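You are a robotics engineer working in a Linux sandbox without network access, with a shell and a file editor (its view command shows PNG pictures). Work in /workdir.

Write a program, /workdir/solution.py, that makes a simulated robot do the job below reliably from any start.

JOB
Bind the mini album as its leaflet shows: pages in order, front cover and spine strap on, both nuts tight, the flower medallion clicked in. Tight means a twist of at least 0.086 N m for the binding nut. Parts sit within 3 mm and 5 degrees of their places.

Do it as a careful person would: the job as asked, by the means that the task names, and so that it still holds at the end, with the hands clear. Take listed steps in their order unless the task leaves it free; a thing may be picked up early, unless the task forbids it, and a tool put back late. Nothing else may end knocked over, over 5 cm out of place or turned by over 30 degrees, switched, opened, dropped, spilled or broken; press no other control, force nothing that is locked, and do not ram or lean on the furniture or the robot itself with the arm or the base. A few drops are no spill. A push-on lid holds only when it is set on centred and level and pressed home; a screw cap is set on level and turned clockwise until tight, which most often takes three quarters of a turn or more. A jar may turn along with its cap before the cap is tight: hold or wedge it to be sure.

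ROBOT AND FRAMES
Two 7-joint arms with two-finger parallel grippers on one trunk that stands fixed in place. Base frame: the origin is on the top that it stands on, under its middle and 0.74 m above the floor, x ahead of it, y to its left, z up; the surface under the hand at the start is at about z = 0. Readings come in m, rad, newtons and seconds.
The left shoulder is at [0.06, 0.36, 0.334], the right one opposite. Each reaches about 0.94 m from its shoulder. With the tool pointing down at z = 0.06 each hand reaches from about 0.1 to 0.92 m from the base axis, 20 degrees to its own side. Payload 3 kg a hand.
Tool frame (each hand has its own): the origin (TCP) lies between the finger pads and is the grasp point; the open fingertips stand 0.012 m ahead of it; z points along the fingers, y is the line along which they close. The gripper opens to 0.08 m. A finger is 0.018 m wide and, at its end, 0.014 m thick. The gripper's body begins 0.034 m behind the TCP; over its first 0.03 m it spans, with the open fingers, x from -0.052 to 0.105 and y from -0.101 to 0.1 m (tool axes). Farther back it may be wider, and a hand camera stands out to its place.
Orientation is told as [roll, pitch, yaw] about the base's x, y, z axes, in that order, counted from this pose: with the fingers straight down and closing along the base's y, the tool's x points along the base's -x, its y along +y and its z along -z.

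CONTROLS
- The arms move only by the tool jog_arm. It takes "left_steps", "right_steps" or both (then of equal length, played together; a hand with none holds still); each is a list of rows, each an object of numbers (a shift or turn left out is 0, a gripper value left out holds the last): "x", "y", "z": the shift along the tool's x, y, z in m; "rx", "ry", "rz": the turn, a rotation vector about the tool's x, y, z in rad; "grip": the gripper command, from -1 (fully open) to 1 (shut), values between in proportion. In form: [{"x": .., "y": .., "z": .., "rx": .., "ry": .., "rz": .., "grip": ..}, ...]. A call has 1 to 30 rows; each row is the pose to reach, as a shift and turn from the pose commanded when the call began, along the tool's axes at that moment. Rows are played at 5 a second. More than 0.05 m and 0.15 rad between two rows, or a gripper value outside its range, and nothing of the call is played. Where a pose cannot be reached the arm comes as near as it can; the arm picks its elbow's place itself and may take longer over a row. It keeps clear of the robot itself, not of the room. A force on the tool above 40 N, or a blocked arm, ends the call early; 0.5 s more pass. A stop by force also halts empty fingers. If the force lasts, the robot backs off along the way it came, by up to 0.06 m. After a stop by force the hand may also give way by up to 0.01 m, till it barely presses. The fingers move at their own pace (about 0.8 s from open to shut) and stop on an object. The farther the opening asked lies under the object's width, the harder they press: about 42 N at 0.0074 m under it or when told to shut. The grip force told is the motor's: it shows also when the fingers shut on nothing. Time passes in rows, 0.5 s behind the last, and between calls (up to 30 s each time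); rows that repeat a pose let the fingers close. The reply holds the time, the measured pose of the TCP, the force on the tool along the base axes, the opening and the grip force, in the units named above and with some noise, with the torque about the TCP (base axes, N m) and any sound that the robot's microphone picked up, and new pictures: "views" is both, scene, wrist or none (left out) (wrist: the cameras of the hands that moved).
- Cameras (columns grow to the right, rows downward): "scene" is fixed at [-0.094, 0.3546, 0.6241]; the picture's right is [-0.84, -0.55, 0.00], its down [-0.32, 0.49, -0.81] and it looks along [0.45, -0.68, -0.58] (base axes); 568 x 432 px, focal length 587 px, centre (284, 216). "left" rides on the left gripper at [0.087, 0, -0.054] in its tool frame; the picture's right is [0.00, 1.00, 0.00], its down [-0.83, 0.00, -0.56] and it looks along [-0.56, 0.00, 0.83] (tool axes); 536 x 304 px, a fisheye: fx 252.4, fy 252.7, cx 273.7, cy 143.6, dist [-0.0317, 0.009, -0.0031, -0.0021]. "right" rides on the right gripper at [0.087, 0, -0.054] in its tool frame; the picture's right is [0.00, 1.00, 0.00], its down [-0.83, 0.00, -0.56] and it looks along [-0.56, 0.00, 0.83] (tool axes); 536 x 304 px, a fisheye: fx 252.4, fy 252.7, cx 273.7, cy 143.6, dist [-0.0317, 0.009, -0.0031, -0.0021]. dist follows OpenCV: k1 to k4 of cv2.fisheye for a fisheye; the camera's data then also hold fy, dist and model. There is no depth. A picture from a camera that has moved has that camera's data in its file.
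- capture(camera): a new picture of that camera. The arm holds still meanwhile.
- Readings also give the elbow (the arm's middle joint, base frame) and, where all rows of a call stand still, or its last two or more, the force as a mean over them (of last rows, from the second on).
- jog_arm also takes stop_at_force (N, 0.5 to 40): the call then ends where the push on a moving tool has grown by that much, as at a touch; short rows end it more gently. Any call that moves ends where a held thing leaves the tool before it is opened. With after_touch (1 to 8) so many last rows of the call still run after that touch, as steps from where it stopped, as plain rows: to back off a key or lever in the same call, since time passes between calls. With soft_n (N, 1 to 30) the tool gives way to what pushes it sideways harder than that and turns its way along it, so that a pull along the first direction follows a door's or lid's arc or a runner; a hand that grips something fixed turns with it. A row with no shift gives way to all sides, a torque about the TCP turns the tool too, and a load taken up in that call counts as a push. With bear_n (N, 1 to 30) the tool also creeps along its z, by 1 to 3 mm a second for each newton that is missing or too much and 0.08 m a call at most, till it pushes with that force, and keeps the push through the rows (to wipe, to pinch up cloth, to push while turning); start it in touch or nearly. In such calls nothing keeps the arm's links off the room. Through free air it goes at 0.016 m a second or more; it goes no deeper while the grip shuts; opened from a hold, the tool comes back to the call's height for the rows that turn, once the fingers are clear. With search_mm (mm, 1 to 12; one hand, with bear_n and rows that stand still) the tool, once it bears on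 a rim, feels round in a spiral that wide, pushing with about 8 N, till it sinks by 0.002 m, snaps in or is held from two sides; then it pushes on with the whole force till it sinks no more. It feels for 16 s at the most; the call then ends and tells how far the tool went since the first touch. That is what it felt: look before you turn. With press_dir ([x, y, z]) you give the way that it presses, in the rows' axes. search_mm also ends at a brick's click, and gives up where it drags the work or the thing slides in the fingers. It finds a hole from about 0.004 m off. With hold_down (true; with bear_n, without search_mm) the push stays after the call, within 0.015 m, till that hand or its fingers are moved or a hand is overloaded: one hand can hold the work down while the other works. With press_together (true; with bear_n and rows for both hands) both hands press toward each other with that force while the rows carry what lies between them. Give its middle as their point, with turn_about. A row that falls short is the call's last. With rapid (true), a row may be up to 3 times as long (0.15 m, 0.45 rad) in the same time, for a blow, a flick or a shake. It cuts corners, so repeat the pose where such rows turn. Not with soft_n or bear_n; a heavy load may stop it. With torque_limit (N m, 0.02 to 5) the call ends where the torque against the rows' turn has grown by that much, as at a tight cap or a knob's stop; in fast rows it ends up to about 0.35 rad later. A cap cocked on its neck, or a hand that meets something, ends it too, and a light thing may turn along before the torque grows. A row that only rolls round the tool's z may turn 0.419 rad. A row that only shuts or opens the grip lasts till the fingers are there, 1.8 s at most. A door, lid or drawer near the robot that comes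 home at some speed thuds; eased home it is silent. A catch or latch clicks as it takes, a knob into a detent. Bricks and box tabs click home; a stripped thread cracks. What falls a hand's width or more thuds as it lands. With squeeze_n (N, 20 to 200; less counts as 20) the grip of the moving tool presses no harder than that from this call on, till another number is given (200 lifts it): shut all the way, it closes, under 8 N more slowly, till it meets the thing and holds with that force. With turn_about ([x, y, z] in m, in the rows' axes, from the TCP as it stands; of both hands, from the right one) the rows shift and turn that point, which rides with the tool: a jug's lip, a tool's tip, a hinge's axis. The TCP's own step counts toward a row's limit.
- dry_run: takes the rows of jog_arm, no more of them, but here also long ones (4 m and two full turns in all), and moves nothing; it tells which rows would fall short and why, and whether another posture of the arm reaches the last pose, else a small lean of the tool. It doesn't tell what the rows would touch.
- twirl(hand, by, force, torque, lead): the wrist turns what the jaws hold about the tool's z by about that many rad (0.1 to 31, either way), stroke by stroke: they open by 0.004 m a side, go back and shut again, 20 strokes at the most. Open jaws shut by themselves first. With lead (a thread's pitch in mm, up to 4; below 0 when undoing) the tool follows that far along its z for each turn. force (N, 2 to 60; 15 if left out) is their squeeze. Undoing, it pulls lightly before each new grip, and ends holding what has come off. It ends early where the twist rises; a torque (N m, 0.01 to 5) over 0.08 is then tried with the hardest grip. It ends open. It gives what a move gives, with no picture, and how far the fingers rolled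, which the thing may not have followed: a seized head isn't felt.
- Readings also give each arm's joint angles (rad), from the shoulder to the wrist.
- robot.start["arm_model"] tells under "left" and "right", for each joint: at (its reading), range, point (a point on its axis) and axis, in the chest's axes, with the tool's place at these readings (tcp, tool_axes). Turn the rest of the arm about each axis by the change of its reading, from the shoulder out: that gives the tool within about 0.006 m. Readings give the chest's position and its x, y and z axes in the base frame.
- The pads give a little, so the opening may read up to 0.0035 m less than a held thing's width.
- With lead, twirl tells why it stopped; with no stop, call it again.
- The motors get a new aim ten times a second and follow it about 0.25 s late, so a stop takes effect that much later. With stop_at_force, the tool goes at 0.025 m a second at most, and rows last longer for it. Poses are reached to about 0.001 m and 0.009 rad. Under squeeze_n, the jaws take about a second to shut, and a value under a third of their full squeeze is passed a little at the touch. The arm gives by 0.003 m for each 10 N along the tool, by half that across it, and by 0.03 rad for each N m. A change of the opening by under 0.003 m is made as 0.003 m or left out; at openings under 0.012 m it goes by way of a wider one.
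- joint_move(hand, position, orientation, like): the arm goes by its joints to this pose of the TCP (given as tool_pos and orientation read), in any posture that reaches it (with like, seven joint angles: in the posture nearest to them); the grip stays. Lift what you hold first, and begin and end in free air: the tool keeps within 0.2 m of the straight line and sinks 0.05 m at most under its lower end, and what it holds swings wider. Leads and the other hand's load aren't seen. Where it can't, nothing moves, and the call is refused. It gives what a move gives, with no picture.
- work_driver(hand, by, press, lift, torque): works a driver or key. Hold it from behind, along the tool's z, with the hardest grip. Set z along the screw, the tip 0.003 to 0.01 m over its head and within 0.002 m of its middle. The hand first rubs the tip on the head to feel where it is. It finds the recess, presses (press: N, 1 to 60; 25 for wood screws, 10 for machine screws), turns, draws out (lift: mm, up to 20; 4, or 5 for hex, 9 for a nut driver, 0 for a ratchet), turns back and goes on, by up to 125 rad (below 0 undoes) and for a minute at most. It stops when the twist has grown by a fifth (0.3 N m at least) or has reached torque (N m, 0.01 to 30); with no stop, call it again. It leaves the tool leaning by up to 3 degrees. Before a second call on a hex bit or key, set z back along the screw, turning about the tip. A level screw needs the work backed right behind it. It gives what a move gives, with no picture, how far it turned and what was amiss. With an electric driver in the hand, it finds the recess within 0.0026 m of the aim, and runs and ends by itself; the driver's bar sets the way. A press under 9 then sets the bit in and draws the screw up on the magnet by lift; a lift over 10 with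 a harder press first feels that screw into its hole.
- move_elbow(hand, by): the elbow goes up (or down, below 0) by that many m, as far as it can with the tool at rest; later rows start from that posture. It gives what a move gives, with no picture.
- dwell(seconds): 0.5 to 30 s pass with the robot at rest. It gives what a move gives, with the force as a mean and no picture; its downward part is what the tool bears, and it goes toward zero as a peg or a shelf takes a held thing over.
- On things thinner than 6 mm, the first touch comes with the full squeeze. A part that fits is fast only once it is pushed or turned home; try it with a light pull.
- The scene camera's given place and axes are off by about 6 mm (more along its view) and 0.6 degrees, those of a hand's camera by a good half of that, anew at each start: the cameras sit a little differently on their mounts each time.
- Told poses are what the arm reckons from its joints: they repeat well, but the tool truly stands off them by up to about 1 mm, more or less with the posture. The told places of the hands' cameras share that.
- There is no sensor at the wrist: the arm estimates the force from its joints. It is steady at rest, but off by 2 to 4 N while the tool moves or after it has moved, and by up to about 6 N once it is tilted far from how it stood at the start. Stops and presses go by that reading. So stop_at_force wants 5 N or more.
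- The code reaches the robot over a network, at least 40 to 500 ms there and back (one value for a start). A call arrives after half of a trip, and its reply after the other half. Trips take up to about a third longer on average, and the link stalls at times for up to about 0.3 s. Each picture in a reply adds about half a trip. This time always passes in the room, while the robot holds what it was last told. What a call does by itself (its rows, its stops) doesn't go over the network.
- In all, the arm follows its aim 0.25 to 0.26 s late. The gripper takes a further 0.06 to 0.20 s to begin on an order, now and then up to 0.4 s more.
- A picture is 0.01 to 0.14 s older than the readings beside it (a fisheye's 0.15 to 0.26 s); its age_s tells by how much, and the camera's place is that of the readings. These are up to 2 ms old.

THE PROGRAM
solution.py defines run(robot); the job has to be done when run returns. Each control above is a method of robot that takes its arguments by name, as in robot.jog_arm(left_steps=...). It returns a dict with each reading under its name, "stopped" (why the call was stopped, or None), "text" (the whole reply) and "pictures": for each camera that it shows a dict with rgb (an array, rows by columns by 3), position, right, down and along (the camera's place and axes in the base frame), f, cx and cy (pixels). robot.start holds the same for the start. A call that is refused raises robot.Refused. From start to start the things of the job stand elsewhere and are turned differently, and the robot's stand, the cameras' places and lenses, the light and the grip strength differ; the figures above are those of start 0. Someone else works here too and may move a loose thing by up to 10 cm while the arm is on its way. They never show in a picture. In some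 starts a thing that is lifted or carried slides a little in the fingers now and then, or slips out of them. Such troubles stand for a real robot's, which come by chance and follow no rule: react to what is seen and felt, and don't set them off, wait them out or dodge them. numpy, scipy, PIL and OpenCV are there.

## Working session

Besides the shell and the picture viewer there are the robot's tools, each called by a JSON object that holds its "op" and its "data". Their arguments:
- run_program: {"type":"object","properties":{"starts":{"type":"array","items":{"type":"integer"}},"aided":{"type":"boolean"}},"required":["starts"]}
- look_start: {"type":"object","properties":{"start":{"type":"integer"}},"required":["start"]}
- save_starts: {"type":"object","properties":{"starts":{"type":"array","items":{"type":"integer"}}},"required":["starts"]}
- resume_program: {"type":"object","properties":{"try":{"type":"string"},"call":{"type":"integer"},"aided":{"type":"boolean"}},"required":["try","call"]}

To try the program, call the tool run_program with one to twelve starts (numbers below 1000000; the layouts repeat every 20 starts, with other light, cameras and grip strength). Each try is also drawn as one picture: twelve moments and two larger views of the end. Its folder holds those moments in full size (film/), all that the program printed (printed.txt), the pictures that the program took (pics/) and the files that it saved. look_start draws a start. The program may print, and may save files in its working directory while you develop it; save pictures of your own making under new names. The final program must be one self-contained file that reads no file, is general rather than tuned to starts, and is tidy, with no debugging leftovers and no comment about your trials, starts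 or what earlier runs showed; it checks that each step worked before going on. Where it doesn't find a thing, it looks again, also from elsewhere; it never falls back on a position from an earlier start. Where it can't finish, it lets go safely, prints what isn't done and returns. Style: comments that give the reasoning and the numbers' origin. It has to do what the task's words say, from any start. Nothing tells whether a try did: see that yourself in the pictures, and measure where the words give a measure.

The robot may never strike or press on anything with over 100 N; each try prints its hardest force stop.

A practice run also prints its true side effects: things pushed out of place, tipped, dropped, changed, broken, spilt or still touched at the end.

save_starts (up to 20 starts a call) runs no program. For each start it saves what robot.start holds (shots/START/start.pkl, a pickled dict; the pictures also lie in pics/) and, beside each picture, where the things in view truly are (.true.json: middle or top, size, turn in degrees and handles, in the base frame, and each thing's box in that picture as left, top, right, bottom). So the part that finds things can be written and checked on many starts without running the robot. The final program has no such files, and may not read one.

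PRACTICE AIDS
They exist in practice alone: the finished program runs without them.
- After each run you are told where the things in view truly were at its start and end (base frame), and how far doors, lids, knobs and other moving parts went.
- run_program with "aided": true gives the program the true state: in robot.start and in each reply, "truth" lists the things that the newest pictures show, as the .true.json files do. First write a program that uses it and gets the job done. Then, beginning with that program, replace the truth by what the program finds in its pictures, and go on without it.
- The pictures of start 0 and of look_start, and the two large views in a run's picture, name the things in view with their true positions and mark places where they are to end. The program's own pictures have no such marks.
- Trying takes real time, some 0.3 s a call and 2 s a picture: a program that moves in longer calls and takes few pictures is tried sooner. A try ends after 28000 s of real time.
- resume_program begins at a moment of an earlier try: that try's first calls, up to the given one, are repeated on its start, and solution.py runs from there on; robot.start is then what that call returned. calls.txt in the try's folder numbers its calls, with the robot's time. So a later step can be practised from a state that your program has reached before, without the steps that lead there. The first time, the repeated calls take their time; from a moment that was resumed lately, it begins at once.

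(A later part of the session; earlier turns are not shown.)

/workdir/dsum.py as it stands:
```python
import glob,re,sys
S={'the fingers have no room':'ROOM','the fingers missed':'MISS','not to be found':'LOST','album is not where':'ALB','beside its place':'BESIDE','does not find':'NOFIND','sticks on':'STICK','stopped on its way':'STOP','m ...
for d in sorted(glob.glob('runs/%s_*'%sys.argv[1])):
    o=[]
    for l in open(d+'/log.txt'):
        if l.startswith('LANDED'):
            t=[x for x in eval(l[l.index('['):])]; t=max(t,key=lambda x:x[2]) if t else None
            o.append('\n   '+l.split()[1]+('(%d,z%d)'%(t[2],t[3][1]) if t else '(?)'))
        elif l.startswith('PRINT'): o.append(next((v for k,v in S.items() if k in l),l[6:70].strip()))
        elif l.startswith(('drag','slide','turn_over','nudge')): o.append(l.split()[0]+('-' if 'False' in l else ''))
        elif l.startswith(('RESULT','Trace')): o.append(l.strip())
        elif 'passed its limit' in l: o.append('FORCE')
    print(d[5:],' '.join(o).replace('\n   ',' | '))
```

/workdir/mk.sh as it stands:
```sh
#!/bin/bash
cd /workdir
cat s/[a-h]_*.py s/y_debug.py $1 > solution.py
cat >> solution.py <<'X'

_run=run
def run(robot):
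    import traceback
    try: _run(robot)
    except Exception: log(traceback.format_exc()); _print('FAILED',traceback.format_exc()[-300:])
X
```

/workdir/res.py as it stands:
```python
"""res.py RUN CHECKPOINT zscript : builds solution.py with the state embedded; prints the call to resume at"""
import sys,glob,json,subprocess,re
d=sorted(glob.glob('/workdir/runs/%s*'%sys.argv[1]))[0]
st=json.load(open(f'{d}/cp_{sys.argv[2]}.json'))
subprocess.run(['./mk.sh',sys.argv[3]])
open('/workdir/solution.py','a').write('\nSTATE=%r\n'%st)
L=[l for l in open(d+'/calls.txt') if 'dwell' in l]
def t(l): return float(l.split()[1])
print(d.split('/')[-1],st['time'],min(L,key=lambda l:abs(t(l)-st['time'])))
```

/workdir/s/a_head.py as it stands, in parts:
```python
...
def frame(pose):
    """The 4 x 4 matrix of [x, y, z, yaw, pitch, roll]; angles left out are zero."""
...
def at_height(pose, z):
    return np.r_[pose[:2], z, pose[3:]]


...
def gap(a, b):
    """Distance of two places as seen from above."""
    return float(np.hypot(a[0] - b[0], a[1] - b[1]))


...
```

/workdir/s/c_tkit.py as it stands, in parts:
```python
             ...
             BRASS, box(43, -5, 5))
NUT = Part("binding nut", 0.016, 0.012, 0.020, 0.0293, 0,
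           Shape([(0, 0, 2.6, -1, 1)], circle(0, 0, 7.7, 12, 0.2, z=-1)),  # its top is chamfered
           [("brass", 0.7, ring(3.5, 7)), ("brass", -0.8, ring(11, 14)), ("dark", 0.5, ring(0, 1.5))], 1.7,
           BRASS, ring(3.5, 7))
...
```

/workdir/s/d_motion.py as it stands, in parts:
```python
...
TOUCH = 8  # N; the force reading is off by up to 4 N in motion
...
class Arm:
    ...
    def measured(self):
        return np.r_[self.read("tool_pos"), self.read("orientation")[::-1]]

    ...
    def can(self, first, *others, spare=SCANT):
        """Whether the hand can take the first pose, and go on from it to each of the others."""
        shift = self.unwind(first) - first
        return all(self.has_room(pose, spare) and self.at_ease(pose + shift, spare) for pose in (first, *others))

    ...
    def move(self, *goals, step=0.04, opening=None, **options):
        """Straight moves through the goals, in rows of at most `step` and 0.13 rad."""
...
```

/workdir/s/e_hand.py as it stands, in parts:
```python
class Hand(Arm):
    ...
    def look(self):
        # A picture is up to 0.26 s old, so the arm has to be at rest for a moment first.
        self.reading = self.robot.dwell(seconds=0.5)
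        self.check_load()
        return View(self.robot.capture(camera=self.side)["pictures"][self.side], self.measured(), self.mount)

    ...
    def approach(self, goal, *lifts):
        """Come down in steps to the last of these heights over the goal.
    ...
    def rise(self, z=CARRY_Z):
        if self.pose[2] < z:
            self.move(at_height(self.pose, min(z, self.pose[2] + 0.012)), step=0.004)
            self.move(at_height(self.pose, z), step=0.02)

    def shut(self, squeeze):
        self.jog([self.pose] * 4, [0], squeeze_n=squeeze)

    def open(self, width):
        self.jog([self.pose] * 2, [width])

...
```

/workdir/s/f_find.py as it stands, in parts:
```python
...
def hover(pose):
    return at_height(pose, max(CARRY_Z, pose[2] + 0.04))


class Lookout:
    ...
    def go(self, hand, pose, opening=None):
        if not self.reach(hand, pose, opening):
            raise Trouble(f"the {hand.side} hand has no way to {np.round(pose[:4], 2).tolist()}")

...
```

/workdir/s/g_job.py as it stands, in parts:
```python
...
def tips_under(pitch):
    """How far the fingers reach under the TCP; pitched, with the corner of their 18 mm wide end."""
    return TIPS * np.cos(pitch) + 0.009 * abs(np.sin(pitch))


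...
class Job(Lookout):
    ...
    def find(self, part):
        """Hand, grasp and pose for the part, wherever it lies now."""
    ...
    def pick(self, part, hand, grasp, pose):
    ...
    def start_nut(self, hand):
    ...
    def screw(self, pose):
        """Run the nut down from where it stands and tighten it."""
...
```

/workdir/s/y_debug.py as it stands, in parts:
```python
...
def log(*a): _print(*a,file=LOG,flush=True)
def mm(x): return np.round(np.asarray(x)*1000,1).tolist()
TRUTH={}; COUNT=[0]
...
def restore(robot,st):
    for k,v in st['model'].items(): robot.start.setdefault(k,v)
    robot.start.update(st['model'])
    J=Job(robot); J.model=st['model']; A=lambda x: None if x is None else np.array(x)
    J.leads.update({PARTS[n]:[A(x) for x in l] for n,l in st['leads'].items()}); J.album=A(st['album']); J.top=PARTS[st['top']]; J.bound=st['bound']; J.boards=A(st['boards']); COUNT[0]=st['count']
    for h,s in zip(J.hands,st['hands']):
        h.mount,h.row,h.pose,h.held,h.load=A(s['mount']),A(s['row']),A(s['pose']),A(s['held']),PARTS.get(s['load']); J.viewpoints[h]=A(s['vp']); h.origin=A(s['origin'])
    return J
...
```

View /tmp/o.png

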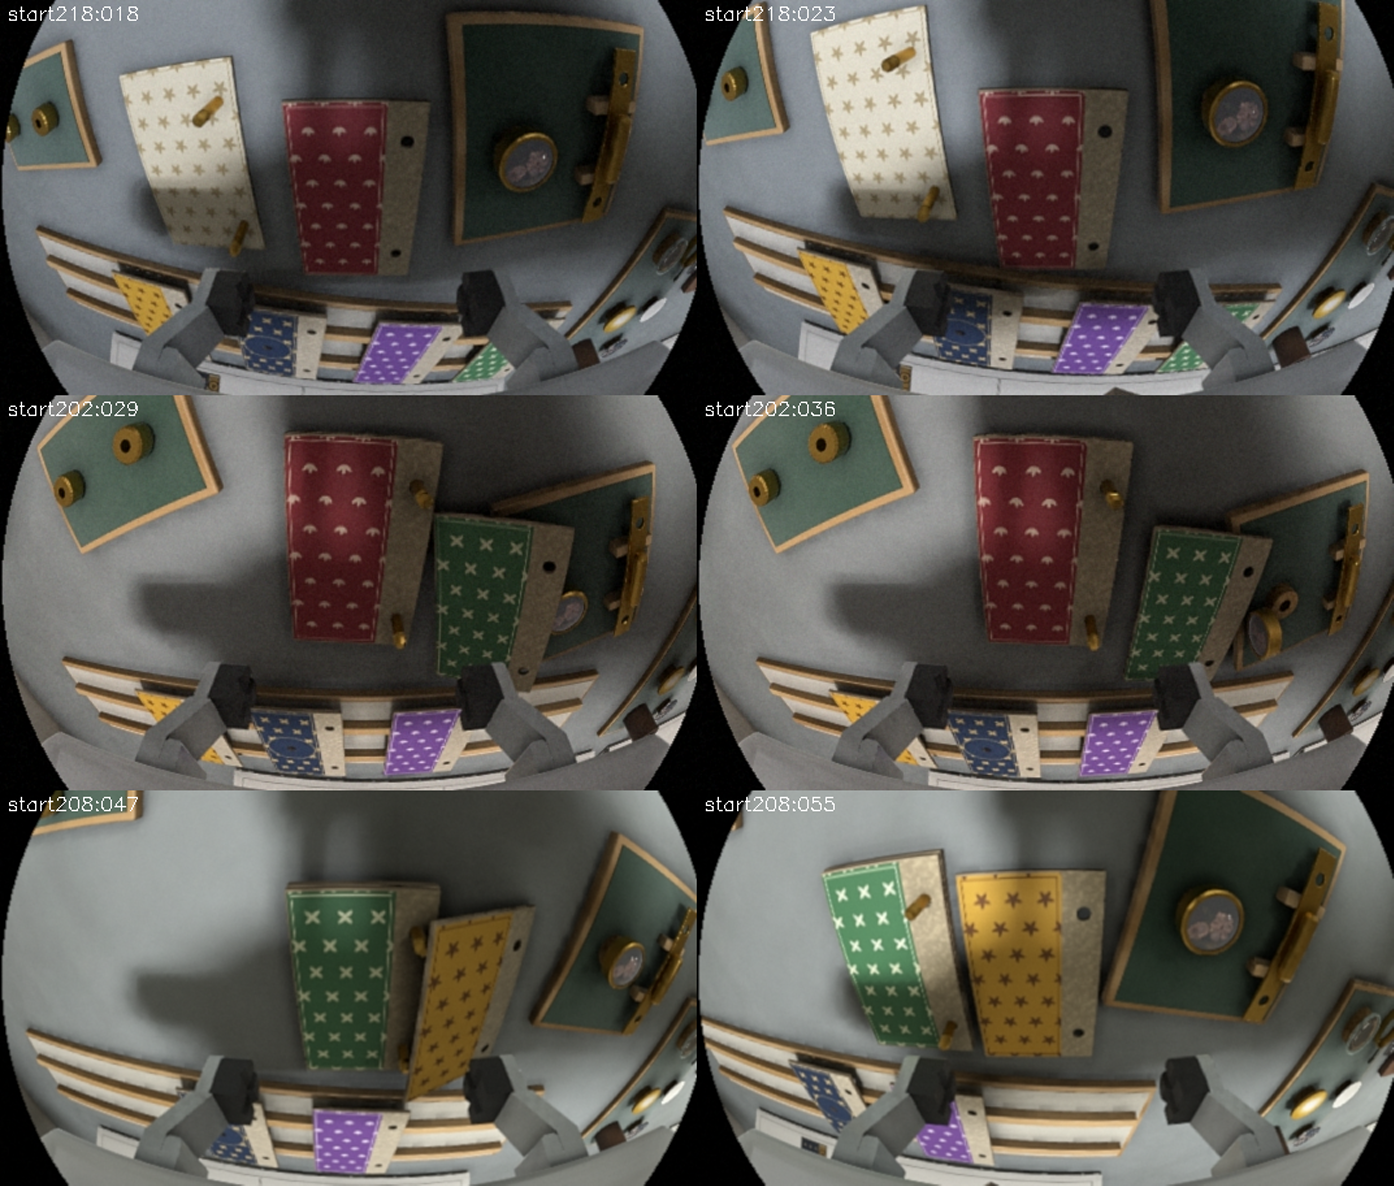

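```bash
cd /workdir
cat > s/z_9.py <<'X'
def run(robot):
    for k,v in STATE['model'].items(): robot.start.setdefault(k,v)
    J=restore(robot,STATE)
    def nut(at):
        t=min(TRUTH['binding nut'],key=lambda t:gap(t['centre'],at)); log('NUT',mm(t['centre']),t['yaw'],t['tilt']); return t
    hand,grasp,pose=J.find(NUT); at=pose[:3,3]; yaw=0.0
    for k in range(2):
        t=nut(at); at=np.array(t['centre'])
        p0,p1=-0.33,0.7
        g=np.r_[at[:2]+0.006*np.sin(p0)*np.array([1,0]),0.008+0.003+tips_under(p0),yaw,p0,0]
        J.go(hand,hover(g),0.03); hand.move(hand.approach(g,0.02,0.008),step=.002,stop_at_force=TOUCH); hand.shut(20)
        held=np.linalg.inv(frame(hand.measured()))@frame(at)
        up=at_height(hand.pose,hand.pose[2]+.02); hand.move(up,step=.005)
        r=np.r_[at[:2],0.008+.0105+.003,yaw,p1,0]; r[:3]-=frame(r)[:3,:3]@held[:3,3]
        log('can',hand.can(r),mm(r))
        hand.move(at_height(r,r[2]+.02)); hand.move(r,step=.003,stop_at_force=TOUCH); hand.look(); nut(at)
        hand.open(.022); hand.look(); nut(at); hand.rise(); hand.move(np.r_[hand.pose[:4],0,0]); hand.look()
    t=nut(at)
    if t['tilt']>170:
        J.leads[NUT][0]=frame([*t['centre'][:2],.02])
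        try:
            hand,grasp,pose=J.find(NUT); J.pick(NUT,hand,grasp,pose); J.start_nut(hand); hand,grasp,pose=J.find(NUT); nut(pose[:3,3])
            global PAST_TIGHT
            PAST_TIGHT=2.5
            J.screw(pose)
        except Trouble as e: log('PRINT',e)
        hand.look(); nut(pose[:3,3])
X
python res.py 047_start109 strap s/z_9.py
```

```text
047_start109 644.0 429 644.0 s dwell
```

```bash
cd /workdir && ls runs | tail -5 && wc -l s/*.py && cat s/z_9.py | head -80
```

```text
049_start212
049_start214
049_start217
049_start218
049_start219
    73 s/a_head.py
    49 s/b_view.py
   168 s/c_shapes.py
   205 s/c_tkit.py
   261 s/d_motion.py
   113 s/e_hand.py
   204 s/f_find.py
   501 s/g_job.py
    21 s/h_run.py
    95 s/y_debug.py
     0 s/z_0.py
    12 s/z_1.py
     8 s/z_2.py
    15 s/z_3.py
    48 s/z_4.py
    27 s/z_5.py
    19 s/z_6.py
    53 s/z_7.py
    38 s/z_8.py
    27 s/z_9.py
  1937 total
def run(robot):
    for k,v in STATE['model'].items(): robot.start.setdefault(k,v)
    J=restore(robot,STATE)
    def nut(at):
        t=min(TRUTH['binding nut'],key=lambda t:gap(t['centre'],at)); log('NUT',mm(t['centre']),t['yaw'],t['tilt']); return t
    hand,grasp,pose=J.find(NUT); at=pose[:3,3]; yaw=0.0
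    for k in range(2):
        t=nut(at); at=np.array(t['centre'])
        p0,p1=-0.33,0.7
        g=np.r_[at[:2]+0.006*np.sin(p0)*np.array([1,0]),0.008+0.003+tips_under(p0),yaw,p0,0]
        J.go(hand,hover(g),0.03); hand.move(hand.approach(g,0.02,0.008),step=.002,stop_at_force=TOUCH); hand.shut(20)
        held=np.linalg.inv(frame(hand.measured()))@frame(at)
        up=at_height(hand.pose,hand.pose[2]+.02); hand.move(up,step=.005)
        r=np.r_[at[:2],0.008+.0105+.003,yaw,p1,0]; r[:3]-=frame(r)[:3,:3]@held[:3,3]
        log('can',hand.can(r),mm(r))
        hand.move(at_height(r,r[2]+.02)); hand.move(r,step=.003,stop_at_force=TOUCH); hand.look(); nut(at)
        hand.open(.022); hand.look(); nut(at); hand.rise(); hand.move(np.r_[hand.pose[:4],0,0]); hand.look()
    t=nut(at)
    if t['tilt']>170:
        J.leads[NUT][0]=frame([*t['centre'][:2],.02])
        try:
            hand,grasp,pose=J.find(NUT); J.pick(NUT,hand,grasp,pose); J.start_nut(hand); hand,grasp,pose=J.find(NUT); nut(pose[:3,3])
            global PAST_TIGHT
            PAST_TIGHT=2.5
            J.screw(pose)
        except Trouble as e: log('PRINT',e)
        hand.look(); nut(pose[:3,3])
```

{"op": "resume_program", "data": {"try": "047_start109", "call": 429, "aided": true}}

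```text
start 109: the program ran to its end; ended at 652 s after 8 calls; force stops 0; side effects: none; picture: runs/050_start109/film.png
truly, at the start (base frame, m): album back cover middle [0.231, -0.104, 0.012], turned -17.0 degrees; album page middle [0.379, -0.292, 0.017], turned -92.0 degrees; album page middle [0.388, 0.06, 0.017], turned -92.0 degrees; album page middle [0.381, -0.204, 0.017], turned -92.0 degrees; album page middle [0.386, -0.028, 0.017], turned -92.0 degrees; album front cover middle [0.384, -0.116, 0.018], turned -92.0 degrees; spine strap middle [0.202, 0.106, 0.021], turned -116.0 degrees; binding nut middle [0.25, -0.224, 0.014], turned -42.0 degrees; binding nut middle [0.245, -0.305, 0.014], turned 10.0 degrees; flower medallion middle [0.18, 0.061, 0.02], turned -116.0 degrees; album leaflet middle [0.578, -0.149, 0.133], turned -88.0 degrees; brush glue middle [0.395, 0.22, 0.068], turned -90.0 degrees; navy card back middle [0.402, 0.29, 0.019], turned -90.0 degrees; inked core middle [0.33, 0.22, 0.02], turned -90.0 degrees; charm leaflet middle [0.584, 0.46, 0.133], turned -90.0 degrees; right layer board middle [0.325, 0.255, 0.022], turned -90.0 degrees
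truly, at the end (base frame, m): album back cover middle [0.231, -0.105, 0.012], turned -16.0 degrees; album page middle [0.231, -0.105, 0.004], turned -16.0 degrees; album page middle [0.231, -0.105, 0.011], turned -16.0 degrees; album front cover middle [0.231, -0.105, 0.014], turned -16.0 degrees; spine strap middle [0.211, -0.099, 0.02], turned -16.0 degrees; binding nut middle [0.25, -0.224, 0.014], turned -42.0 degrees; binding nut middle [0.245, -0.305, 0.014], turned 10.0 degrees; flower medallion middle [0.18, 0.061, 0.02], turned -116.0 degrees; nut board middle [0.258, -0.266, 0.004], turned -96.0 degrees; page board middle [0.384, -0.116, 0.008], turned -92.0 degrees; album leaflet middle [0.578, -0.149, 0.133], turned -88.0 degrees; trim board middle [0.19, 0.083, 0.008], turned -116.0 degrees
FAILED d.approach(g,0.02,0.008),step=.002,stop_at_force=TOUCH); hand.shut(20)
    ~~~~^^^^^^^^^^^^^^^^^^^^
  File "solution.py", line 910, in go
    raise Trouble(f"the {hand.side} hand has no way to {np.round(pose[:4], 2).tolist()}")
<run_path>.Trouble: the left hand has no way to [0.24, -0.3, 0.07, 0.0]
```

```bash
cd /workdir && cat s/a_head.py s/b_view.py s/c_shapes.py s/c_tkit.py
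```

```text
"""Bind the mini album: pages in the leaflet's order, front cover, strap, two nuts, medallion.

Lengths are metres, angles radians, all in the base frame unless said otherwise. A hand's pose is
[x, y, z, yaw, pitch, roll]; at yaw 0 the hand camera rides behind the fingers and looks along +x.
A positive pitch lifts the camera side. A part's pose is a 4 x 4 matrix.
"""
from contextlib import suppress
from dataclasses import dataclass
from itertools import chain, groupby, islice, product

import cv2
import numpy as np
from scipy.spatial.transform import Rotation

MM = 0.001


class Trouble(Exception):
    """A step did not work out; the text says which."""


def frame(pose):
    """The 4 x 4 matrix of [x, y, z, yaw, pitch, roll]; angles left out are zero."""
    pose = np.r_[pose, np.zeros(6 - len(pose))]
    matrix = np.eye(4)
    matrix[:3, :3] = Rotation.from_euler("ZYX", pose[3:]).as_matrix()
    matrix[:3, 3] = pose[:3]
    return matrix


def pose_of(matrix):
    return np.r_[matrix[:3, 3], Rotation.from_matrix(matrix[:3, :3]).as_euler("ZYX")]


def apply(matrix, points):
    return np.asarray(points) @ matrix[:3, :3].T + matrix[:3, 3]


def wrap(angle):
    return (angle + np.pi) % (2 * np.pi) - np.pi


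def at_height(pose, z):
    return np.r_[pose[:2], z, pose[3:]]


def turned(pose, angle):
    return pose + np.array([0, 0, 0, angle, 0, 0])


def gap(a, b):
    """Distance of two places as seen from above."""
    return float(np.hypot(a[0] - b[0], a[1] - b[1]))


def level(pose, z):
    """The frame at the same place and yaw, level and at height z."""
    x, y, _, yaw, _, _ = pose_of(pose)
    return frame([x, y, z, yaw])


def apart(a, b):
    """Distance of two frames as seen from above."""
    return gap(a[:2, 3], b[:2, 3])


def turn_between(a, b):
    return pose_of(np.linalg.inv(a) @ b)[3]


def tilt_of(pose):
    return np.arccos(min(1, pose[2, 2]))


# ------------------------------------------------------------------------------------ pictures

CAMERA = np.array([-0.087, 0, 0.054])  # its place on the hand, from the robot's data sheet


class View:
    """A picture of a hand camera (fisheye), with the geometry to measure in it."""

    def __init__(self, picture, hand_pose, mount):
        # The camera's place follows from the hand's reading, so that seeing and moving share
        # their errors.
        self.hand = frame(hand_pose)
        self.told = Rotation.from_matrix(np.array([picture["right"], picture["down"], picture["along"]]).T)
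        self.focal = np.array([picture["f"], picture["fy"]])
        self.centre = np.array([picture["cx"], picture["cy"]])
        self.distortion = np.r_[picture["dist"][::-1], 1]
        self.remount(mount)
        # On a logarithmic scale a shadow only adds a constant; the 12 keeps the grain of dark
        # pixels small. The grey top fills most of any picture and gives the colour cast.
        shades = np.log(picture["rgb"].astype(np.float32) + 12)
        tints = (shades - shades.mean(2, keepdims=True))[(picture["rgb"].min(2) > 40)
                                                         & (picture["rgb"].max(2) < 240)][::7]
        cast = np.zeros(3, np.float32)
        for radius in (0.25, 0.15, 0.1, 0.06, 0.06):
            near = np.linalg.norm(tints - cast, axis=1) < radius
            cast = np.median(tints[near], axis=0) if near.any() else cast
        self.shades = shades - cast

    def remount(self, mount):
        """Correct the camera's nominal pose by a shift on the hand and a turn about its own axes."""
        self.place = apply(self.hand, CAMERA + mount[:3])
        self.axes = (self.told * Rotation.from_rotvec(mount[3:])).as_matrix()

    def project(self, points):
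        local = (points - self.place) @ self.axes
        sideways = np.hypot(local[..., 0], local[..., 1]) + 1e-12
        angle = np.arctan2(sideways, local[..., 2])
        scale = angle * np.polyval(self.distortion, np.minimum(angle, 1.3) ** 2) / sideways
        return local[..., :2] * scale[..., None] * self.focal + self.centre

    def sample(self, points):
        """Log colours at a two-dimensional array of points, and which of them are in view."""
        pixels = self.project(points).astype(np.float32)
        height, width = self.shades.shape[:2]
        seen = (pixels > 1).all(-1) & (pixels[..., 0] < width - 2) & (pixels[..., 1] < height - 2)
        seen &= np.linalg.norm((pixels - self.centre) / self.focal, axis=-1) < 0.98  # image circle
        return cv2.remap(self.shades, pixels, None, cv2.INTER_CUBIC, borderMode=cv2.BORDER_REPLICATE), seen


FIXED = 1e-5  # the spread of an unknown that is not to change


def solve(residuals, spread):
    """Robust least squares. Residuals come in standard deviations; `spread` is how far each
    unknown is expected to be from zero."""
    spread = np.asarray(spread, float)
    x = np.zeros(len(spread))
    for turn in range(8):
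        miss = residuals(x)
        slopes = np.array([residuals(x + d) - miss for d in np.eye(len(x)) * 1e-6]).T / 1e-6
        tolerance = max(2.0, np.median(np.abs(miss)) * 0.7 ** turn * 3)
        weights = 1 / (1 + (miss / tolerance) ** 2)
        normal = slopes.T @ (weights[:, None] * slopes) + np.diag(spread ** -2)
        x -= np.linalg.solve(normal, slopes.T @ (weights * miss) + x / spread ** 2)
    return x


def line(start, end, count, normal, weight=1.0):
    """Edge features (x, y, z, normal x, normal y, weight) along a straight edge, in mm."""
    return [(*(np.add(start, np.subtract(end, start) * t)), 0, *normal, weight)
            for t in (np.arange(count) + 0.5) / count]


def circle(x, y, radius, count, weight=1.0, z=0):
    angles = np.arange(count) * 2 * np.pi / count
    return [(x + radius * c, y + radius * s, z, c, s, weight) for c, s in zip(np.cos(angles), np.sin(angles))]


def outline(x, y, along, across, weight):
    return (line((-x, y), (x, y), along, (0, 1), weight) + line((-x, -y), (x, -y), along, (0, -1), weight)
            + line((x, -y), (x, y), across, (1, 0), weight) + line((-x, -y), (-x, y), across, (-1, 0), weight))


class Shape:
    """What a part shows on its top face: spots (motifs, holes) and edges, in mm from its middle.

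    A spot is (x, y, radius, +1 if lighter than its ground or -1 if darker, weight).
    """

    def __init__(self, spots, edges):
        self.spots = np.array(spots, float).reshape(-1, 5) * [MM, MM, MM, 1, 1]
        self.edges = np.array(edges, float).reshape(-1, 6) * [MM, MM, MM, 1, 1, 1]

    def find_spots(self, view, pose):
        """Where the spots' centres appear, in the part's frame, and which were found."""
        steps = np.linspace(-1.8, 1.8, 25)
        patch = np.dstack([*np.meshgrid(steps, steps), np.zeros((25, 25))]).reshape(-1, 3)
        reach = np.linalg.norm(patch, axis=1)
        centres = np.c_[self.spots[:, :2], np.zeros(len(self.spots))]
        for _ in range(2):
            points = centres[:, None] + patch * self.spots[:, 2, None, None]
            shades, seen = view.sample(apply(pose, points))
            grey = np.exp(shades).mean(2)
            ring = (reach > 1.35) & (reach < 1.8)
            # The ground is a slope, as the hand's own soft shadow often crosses the part.
            terms = np.c_[patch[:, :2], np.ones(len(patch))]
            ground = np.linalg.lstsq(terms[ring], np.log(grey[:, ring]).T, rcond=None)[0].T @ terms.T
            signal = (grey / np.exp(ground) - 1) * self.spots[:, 3, None]
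            peak = np.percentile(signal[:, reach < 1.2], 92, axis=1)
            mass = np.clip(signal - 0.3 * peak[:, None], 0, None) * (reach < 1.4)
            centres = (mass[..., None] * points).sum(1) / (mass.sum(1)[:, None] + 1e-12)
        found = seen.all(1) & (peak > 0.02) & (peak > 1.5 * np.median(np.abs(signal[:, ring]), axis=1))
        return centres, found

    def find_edges(self, view, pose, reach):
        """Where the edges appear, within `reach` along their normals, and which were found."""
        normals = np.c_[self.edges[:, 3:5], np.zeros(len(self.edges))]
        tangents = np.cross([0, 0, 1], normals)
        steps = np.linspace(-1, 1, 41) * (reach + MM)
        points = self.edges[:, None, :3] + normals[:, None] * steps[:, None]
        strips = [view.sample(apply(pose, points + tangents[:, None] * t * MM)) for t in (-0.7, 0, 0.7)]
        colours = np.mean([np.exp(shades) for shades, _ in strips], axis=0)
        slope = np.linalg.norm(np.gradient(colours, axis=1), axis=2) / colours.mean((1, 2))[:, None]
        slope = cv2.GaussianBlur(slope, (0, 1), 0.25 * MM / (steps[1] - steps[0]))
        crest = (slope > np.roll(slope, 1, 1)) & (slope >= np.roll(slope, -1, 1))
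        crest[:, [0, -1]] = False
        merit = slope * crest * np.exp(-(steps / reach) ** 2)
        rows, best = np.arange(len(slope)), merit.argmax(1).clip(1, 39)
        before, top, after = (slope[rows, best + k] for k in (-1, 0, 1))
        shift = steps[best] + (steps[1] - steps[0]) * (after - before) / (4 * top - 2 * before - 2 * after + 1e-12)
        found = strips[1][1].all(1) & crest[rows, best] & (top / (steps[1] - steps[0]) * MM > 0.06)
        return self.edges[:, :3] + normals * shift[:, None], found

    def matches(self, view, pose, reach=1.5 * MM):
        """Each feature found as: model point, its pixel, and the weighted pixel direction in
        which it counts. Also the share of all features that lie where the pose puts them."""
        points, pixels, ways, good = [], [], [], []
        if len(self.spots):
            seen_at, found = self.find_spots(view, pose)
            model = np.c_[self.spots[:, :2], np.zeros(len(found))]
            for way in np.eye(2):
                points.append(model[found])
                pixels.append(view.project(apply(pose, seen_at[found])))
                ways.append(way * self.spots[found, 4:])
            good.append(found & (self.slack(view, pose, model, seen_at) < 1))
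        seen_at, found = self.find_edges(view, pose, reach)
        model, along = self.edges[:, :3], np.c_[-self.edges[:, 4], self.edges[:, 3], 0 * found] * MM
        tangent = view.project(apply(pose, model + along)) - view.project(apply(pose, model))
        across = tangent[:, ::-1] * [1, -1] / np.linalg.norm(tangent, axis=1)[:, None]
        points.append(model[found])
        pixels.append(view.project(apply(pose, seen_at[found])))
        ways.append((across * self.edges[:, 5:])[found])
        good.append(found & (self.slack(view, pose, model, seen_at) < 1))
        return np.vstack(points), np.vstack(pixels), np.vstack(ways), np.concatenate(good).mean()

    @staticmethod
    def slack(view, pose, model, seen_at):
        """Misfit in units of what counts as a match: 0.6 mm or 0.8 pixels, whichever is more."""
        pixels = np.linalg.norm(view.project(apply(pose, model)) - view.project(apply(pose, seen_at)), axis=1)
        return np.minimum(pixels / 0.8, np.linalg.norm(model - seen_at, axis=1) / (0.6 * MM))

    def fit(self, views, pose, spread):
        """The pose that fits the views best, near the given one, and the share that matches.

        `spread` tells how far off the given pose may be: in the part's x, y, z, yaw, pitch, roll.
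        """
        change = np.zeros(6)
        for reach in (3 * MM, 1.5 * MM, MM):
            found = [self.matches(view, pose @ frame(change), reach) for view in views]
            if sum(len(f[0]) for f in found) < 6:
                return pose, 0.0
            change = solve(lambda x: misfit(views, found, pose @ frame(x)), spread)
        pose = pose @ frame(change)
        return pose, min(self.matches(view, pose, MM)[3] for view in views)

    def best_fit(self, views, guesses, spread):
        """The best of the fits from several guesses, as a fit only finds what is within 3 mm."""
        best = guesses[0], 0.0
        for guess in guesses:
            pose, share = self.fit(views, guess, spread)
            if share > best[1] + 0.1:  # the likelier guesses come first
                best = pose, share
            if best[1] > 0.85:
                break
        return best

    def triangulate(self, sightings, spread):
        """The one pose that explains several sightings (view, pose), and its share."""
        views, found = zip(*((view, self.matches(view, pose)) for view, pose in sightings))
        pose = sightings[0][1]
        return self.fit(views, pose @ frame(solve(lambda x: misfit(views, found, pose @ frame(x)), spread)), spread)


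class GlassFace(Shape):
    """A disc of glass in a brass rim: on each ray from its middle, the edge is where the picture
    first turns yellow. That holds even when the disc leans."""

    def find_edges(self, view, pose, reach):
        normals = np.c_[self.edges[:, 3:5], np.zeros(len(self.edges))]
        steps = np.linspace(-9, 7, 49) * MM
        shades, seen = view.sample(apply(pose, self.edges[:, None, :3] + normals[:, None] * steps[:, None]))
        yellow = cv2.GaussianBlur(shades[..., 1] - shades[..., 2], (0, 1), 1.0)
        yellow -= np.median(yellow[:, :8])
        peak = np.minimum(yellow.max(1), 0.5)
        yellow -= 0.5 * peak[:, None]
        rows, first = np.arange(len(yellow)), (yellow > 0).argmax(1)
        before, after = yellow[rows, first - 1], yellow[rows, first]
        shift = steps[first] - (steps[1] - steps[0]) * after / (after - before + 1e-9)
        return self.edges[:, :3] + normals * shift[:, None], seen.all(1) & (peak > 0.2) & (first > 0)


def misfit(views, found, pose):
    """Residuals of matched features; a good one is placed to about 0.25 pixels."""
    return np.concatenate([((view.project(apply(pose, points)) - pixels) * ways).sum(1) / 0.25
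                           for view, (points, pixels, ways, _) in zip(views, found)])


# ----------------------------------------------------------------------------------------- kit
# Sizes and colours were measured on the kit. A card's frame has x along its length and y toward
# its spine; every part's origin lies in the middle of its top face.

POSTS = np.array([[32, 21, 0], [-32, 21, 0]]) * MM  # on the back cover; also the cards' holes
POST_TIP = 0.024
SOCKET = np.array([0, -8, 0]) * MM  # the medallion's hole in the front cover
# Log ratios of red to green and of green to blue, with the grey top as neutral.
TINTS = {"red": (0.76, -0.06), "green": (-0.32, 0.28), "yellow": (0.24, 0.76),
         "purple": (0.32, -0.47), "navy": (-0.11, -0.22)}
CREAM, BRASS, FLOWERS = (0.08, 0.14), (0.26, 0.69), (0.14, 0.03)


def box(x, y0, y1, band=0):
    """Points of a rectangle, in mm; with `band`, of a strip that wide around it instead."""
    grid = np.mgrid[-x - band:x + band + 0.1, y0 - band:y1 + band + 0.1].reshape(2, -1).T
    outside = np.maximum(np.abs(grid[:, 0]) - x, np.maximum(y0 - grid[:, 1], grid[:, 1] - y1))
    return grid[outside > 1.5] if band else grid


def ring(inner, outer):
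    grid = np.mgrid[-outer:outer + 0.1:0.5, -outer:outer + 0.1:0.5].reshape(2, -1).T
    return grid[(np.hypot(*grid.T) >= inner) & (np.hypot(*grid.T) <= outer)]


@dataclass(eq=False)
class Part:
    name: str
    width: float  # between the fingers
    thickness: float
    rest: float  # height of its top where the kit presents it
    seat: float  # and in the finished album
    period: float  # the turn after which it looks the same; 0 if it is round
    shape: Shape  # for measuring it
    template: list  # for finding it: (cue, weight, points in mm)
    least: float  # merit (template score plus share of matched features) that tells it from other things
    tint: tuple  # the median colour of the template's field
    field: np.ndarray

    @property
    def opening(self):
        """Of the fingers as they go round it: 7 mm to spare on each side."""
        return self.width + 0.014


def card(name, colour, motif, phase, thickness, seat):
    """A page or cover, printed with a staggered 12.5 mm lattice of light (+1) or dark motifs."""
    grid = np.array([(12.5 * row, 6.25 * (row % 2) + 12.5 * column)
                     for row in range(-3, 4) for column in range(-3, 3)]) + phase
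    grid = grid[(grid[:, 1] > -23) & (grid[:, 1] < (8 if colour else 19))]
    if colour == "navy":  # no motifs in the medallion's ring
        grid = grid[np.hypot(grid[:, 0], grid[:, 1] + 8) > 21]
    spots = [(x, y, 3.2, motif, 1) for x, y in grid]
    # Edges and holes have depth, which shifts them in a slanted view; they count little.
    edges = outline(50, 29, 5, 3, 0.03)
    template = [("dots", 0.5 * motif, grid), ("dots", -0.5 * motif, np.r_[grid + [6, 0], grid - [6, 0]])]
    if colour:  # the colour ends at the plain spine; the card waits on rails 0.016 high
        spots += [(x, 21, 2.8, -1, 0.03) for x in (-32, 32)]
        edges += line((-50, 12.5), (50, 12.5), 4, (0, 1), 0.03)
        template += [(colour, 0.7, box(48, -27, 10)), (colour, -0.7, box(50, -29, 12.5, 8))]
    else:
        template += [("pale", 0.6, box(46, -25, 25, 3.5)), ("pale", -0.6, box(50, -29, 29, 6))]
    rest = 0.016 + thickness if colour else seat
    return Part(name, 0.058, thickness, rest, seat, 2 * np.pi, Shape(spots, edges), template, 1.55,
                TINTS.get(colour, CREAM), box(46, -25, 8))


BACK = card("back cover", None, -1, (0.4, 4.0), 0.0027, 0.0027)
CARDS = [  # in the order of the leaflet's steps 2 to 6
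    card("red page", "red", 1, (0.55, -0.3), 0.0024, 0.0051),
    card("green page", "green", 1, (-0.9, -0.3), 0.0024, 0.0075),
    card("yellow page", "yellow", -1, (-0.9, -0.3), 0.0024, 0.0099),
    card("purple page", "purple", 1, (0.55, -0.3), 0.0024, 0.0123),
    card("front cover", "navy", 1, (-0.9, -0.3), 0.003, 0.0153)]
FRONT = CARDS[-1]
STRAP = Part("spine strap", 0.008, 0.002, 0.018, 0.0173, np.pi,
             Shape([(x, 0, 3, -1, 1) for x in (-32, 32)], outline(45, 6.5, 8, 1, 0.3)),
             [("brass", 0.7, box(43, -5, 5)), ("brass", -0.8, box(45, -6.5, 6.5, 6)),
              ("dark", 0.5, np.r_[ring(0, 1.5) + [32, 0], ring(0, 1.5) - [32, 0]])], 1.6,
             BRASS, box(43, -5, 5))
NUT = Part("binding nut", 0.016, 0.012, 0.020, 0.0293, 0,
           Shape([(0, 0, 2.6, -1, 1)], circle(0, 0, 7.7, 12, 0.2, z=-1)),  # its top is chamfered
           [("brass", 0.7, ring(3.5, 7)), ("brass", -0.8, ring(11, 14)), ("dark", 0.5, ring(0, 1.5))], 1.7,
           BRASS, ring(3.5, 7))
MEDALLION = Part("flower medallion", 0.026, 0.0106, 0.0236, 0.0236, 0,  # its top is the rim's
                 GlassFace([], circle(0, 0, 10.8, 32)),
                 [("gilt", 0.8, ring(11, 14)), ("gilt", -0.8, ring(0, 7)), ("gilt", -0.2, ring(17, 20)),
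                  ("face", 0.6, ring(0, 7)), ("face", -0.4, ring(11.5, 14))], 1.3,
                 FLOWERS, ring(0, 7))

# What shows clearly of a part between the fingers, where that is not all of its top.
IN_HAND = {NUT: Shape([(0, 0, 2.6, -1, 1)], circle(0, 0, 2.6, 8, 0.1)),
           STRAP: Shape([], line((-45, -6), (-45, 6), 6, (1, 0)) + circle(-32, 0, 3, 8, 0.5)
                        + line((-44, 6.5), (-22, 6.5), 2, (0, 1)) + line((-44, -6.5), (-22, -6.5), 2, (0, 1)))}


def cues(view, middle, half, z, cell):
    """Maps of what tells parts apart, seen from above on the plane at height z."""
    xs, ys = (np.arange(m - h, m + h, cell) for m, h in zip(middle, half))
    points = np.dstack([*np.meshgrid(xs, ys, indexing="ij"), np.full((len(xs), len(ys)), z)])
    shades, seen = view.sample(points)

    def blur(image, size):
        return cv2.GaussianBlur(image, (0, 0), size * MM / cell)

    def ramp(value, span):
        return np.clip(value / span, 0, 1)

    light, tint = shades.mean(2), -np.diff(shades, axis=2)
    red, yellow = tint[..., 0], tint[..., 1]
    smooth, dots = blur(tint, 2), blur(light, 1.5) - blur(light, 4.5)
    maps = {name: np.exp(-((smooth - colour) ** 2).sum(2) / (0.45 * np.hypot(*colour)) ** 2)
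            for name, colour in TINTS.items()}
    maps["dots"] = np.clip(dots / (2.5 * blur(np.abs(dots), 10) + 0.01), -1, 1)
    maps["pale"] = ramp(light - blur(light, 25) + yellow, 0.25)
    # Brass is yellow, or white where it mirrors a lamp.
    glare = ramp(light - blur(light, 12) - 0.1, 0.15) * ramp(0.2 - np.abs(red), 0.1)
    maps["brass"] = np.maximum(ramp(yellow - 0.22, 0.25) * (red > -0.05), glare)
    maps["gilt"] = ramp(yellow - 0.1, 0.4)
    maps["dark"] = np.clip((blur(light, 3.5) - blur(light, 1)) / 0.2, -1, 1)
    maps["face"] = ramp(red - np.abs(yellow - 0.05) + 0.1, 0.15)  # pink flowers on grey
    return points, {name: (image * seen).astype(np.float32) for name, image in maps.items()}


def sweep(view, part, middle, half, z):
    """Level poses at which the part's template suits the picture: (score, pose), best first."""
    cell = 2 if part.width > 0.03 else 1  # mm
    points, maps = cues(view, middle, half, z, cell * MM)
    size = int(max(np.abs(spots).max() for _, _, spots in part.template) * 1.2 / cell) + 2
    peaks = []
    for yaw in np.arange(0, max(part.period, 0.01), 0.04 * cell):
        kernels = {cue: np.zeros((2 * size + 1, 2 * size + 1), np.float32) for cue, _, _ in part.template}
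        for cue, weight, spots in part.template:
            cells = np.round(spots @ frame([0, 0, 0, yaw])[:2, :2].T / cell).astype(int) + size
            np.add.at(kernels[cue], tuple(cells.T), weight / len(spots))
        score = sum(cv2.filter2D(maps[cue], -1, kernel, borderType=cv2.BORDER_CONSTANT)
                    for cue, kernel in kernels.items())
        tops = np.argwhere((score == cv2.dilate(score, np.ones((5, 5)))) & (score > part.least - 1))
        peaks += [(score[i, j], np.r_[points[i, j], yaw]) for i, j in tops]
    kept = []
    for score, pose in sorted(peaks, key=lambda peak: -peak[0])[:300]:
        if all(gap(pose, other) > 8 * MM or abs(wrap(pose[3] - other[3])) > 0.4 for _, other in kept):
            kept.append((score, pose))
    return [(score, frame(pose)) for score, pose in kept[:4] if score > kept[0][0] - 0.4]


def posts_stand(view, pose):
    """Whether the back cover's posts are on the side where this pose puts them."""
    def contrast(feet):
        shafts = apply(pose, feet[:, None] + np.outer(np.linspace(0.003, 0.019, 9), [0, 0, 1]))
        shades = view.sample(shafts)[0]
        return np.mean(shades[..., 0] - 2 * shades[..., 2])  # darker and yellower than the card
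    return contrast(POSTS) > contrast(-POSTS)


def holes_show(view, pose):
    """How much less blue a card's holes are than its spine, be they empty or filled with brass.

    Half a turn on, the card's print looks much the same; the holes tell which way it lies.
    """
    inside, around = (view.sample(apply(pose, POSTS[:, None] + np.pad(ring(*radii) * MM, [(0, 0), (0, 1)])))[0]
                      for radii in ((0, 2), (5, 7)))
    return np.clip(np.median(around[..., 2], axis=1) - inside[..., 2].mean(1), 0, 0.5).min()


def on_posts(view, pose):
    """Whether both posts stand out of a card's holes.

    Brass has a log ratio of red to blue that is 0.6 above the spine's. The spine is sampled where
    the posts' mirror images would be.
    """
    def brass(heights):
        shades = view.sample(apply(pose, POSTS[:, None] + np.outer(heights, [0, 0, 1])))[0]
        return np.mean(shades[..., 0] - shades[..., 2], axis=1)
    heights = np.linspace(0.004, POST_TIP - pose[2, 3] - MM, 6)
    return np.all(brass(heights) - brass(-heights - 0.004) > 0.3)


def has_colour(view, part, pose):
    """Whether what lies at this pose has the part's own colour.

    The cards and brass differ by 0.4 or more from what they could be mistaken for, the medallion's
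    face by 0.09 from a gilt disc of the kit next door. From afar brass often mirrors a lamp.
    """
    if part.tint is BRASS and view.hand[2, 3] > 0.15:
        return True
    shades, seen = view.sample(apply(pose, np.pad(part.field * MM, [(0, 0), (0, 1)]))[None])
    tolerance = 0.06 if part is MEDALLION else 0.3
    return seen.any() and gap(np.median(-np.diff(shades[seen]), axis=0), part.tint) < tolerance


def locate(view, part, middle, half, z, allowance=0):
    """Where the part may lie within `half` of `middle`: (merit, pose), best first."""
    # Only a long part shows its height in one picture. The medallion's disc shows its tilt.
    rise, tilt = (0.004, 0.05) if part.period else (FIXED, 0.3 if part is MEDALLION else FIXED)
    spread = [0.005, 0.005, rise, 0.1 if part.period else FIXED, tilt, FIXED if part is STRAP else tilt]
    found = []
    for score, guess in sweep(view, part, middle, half, z):
        pose, share = part.shape.fit([view], guess, spread)
        merit = score + share + allowance + (holes_show(view, pose) if part in CARDS else 0)
        if (share > 0.4 and merit > part.least and has_colour(view, part, pose)
                and (part is not BACK or posts_stand(view, pose))):
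            found.append((merit, pose))
    return sorted(found, key=lambda lead: -lead[0])
```

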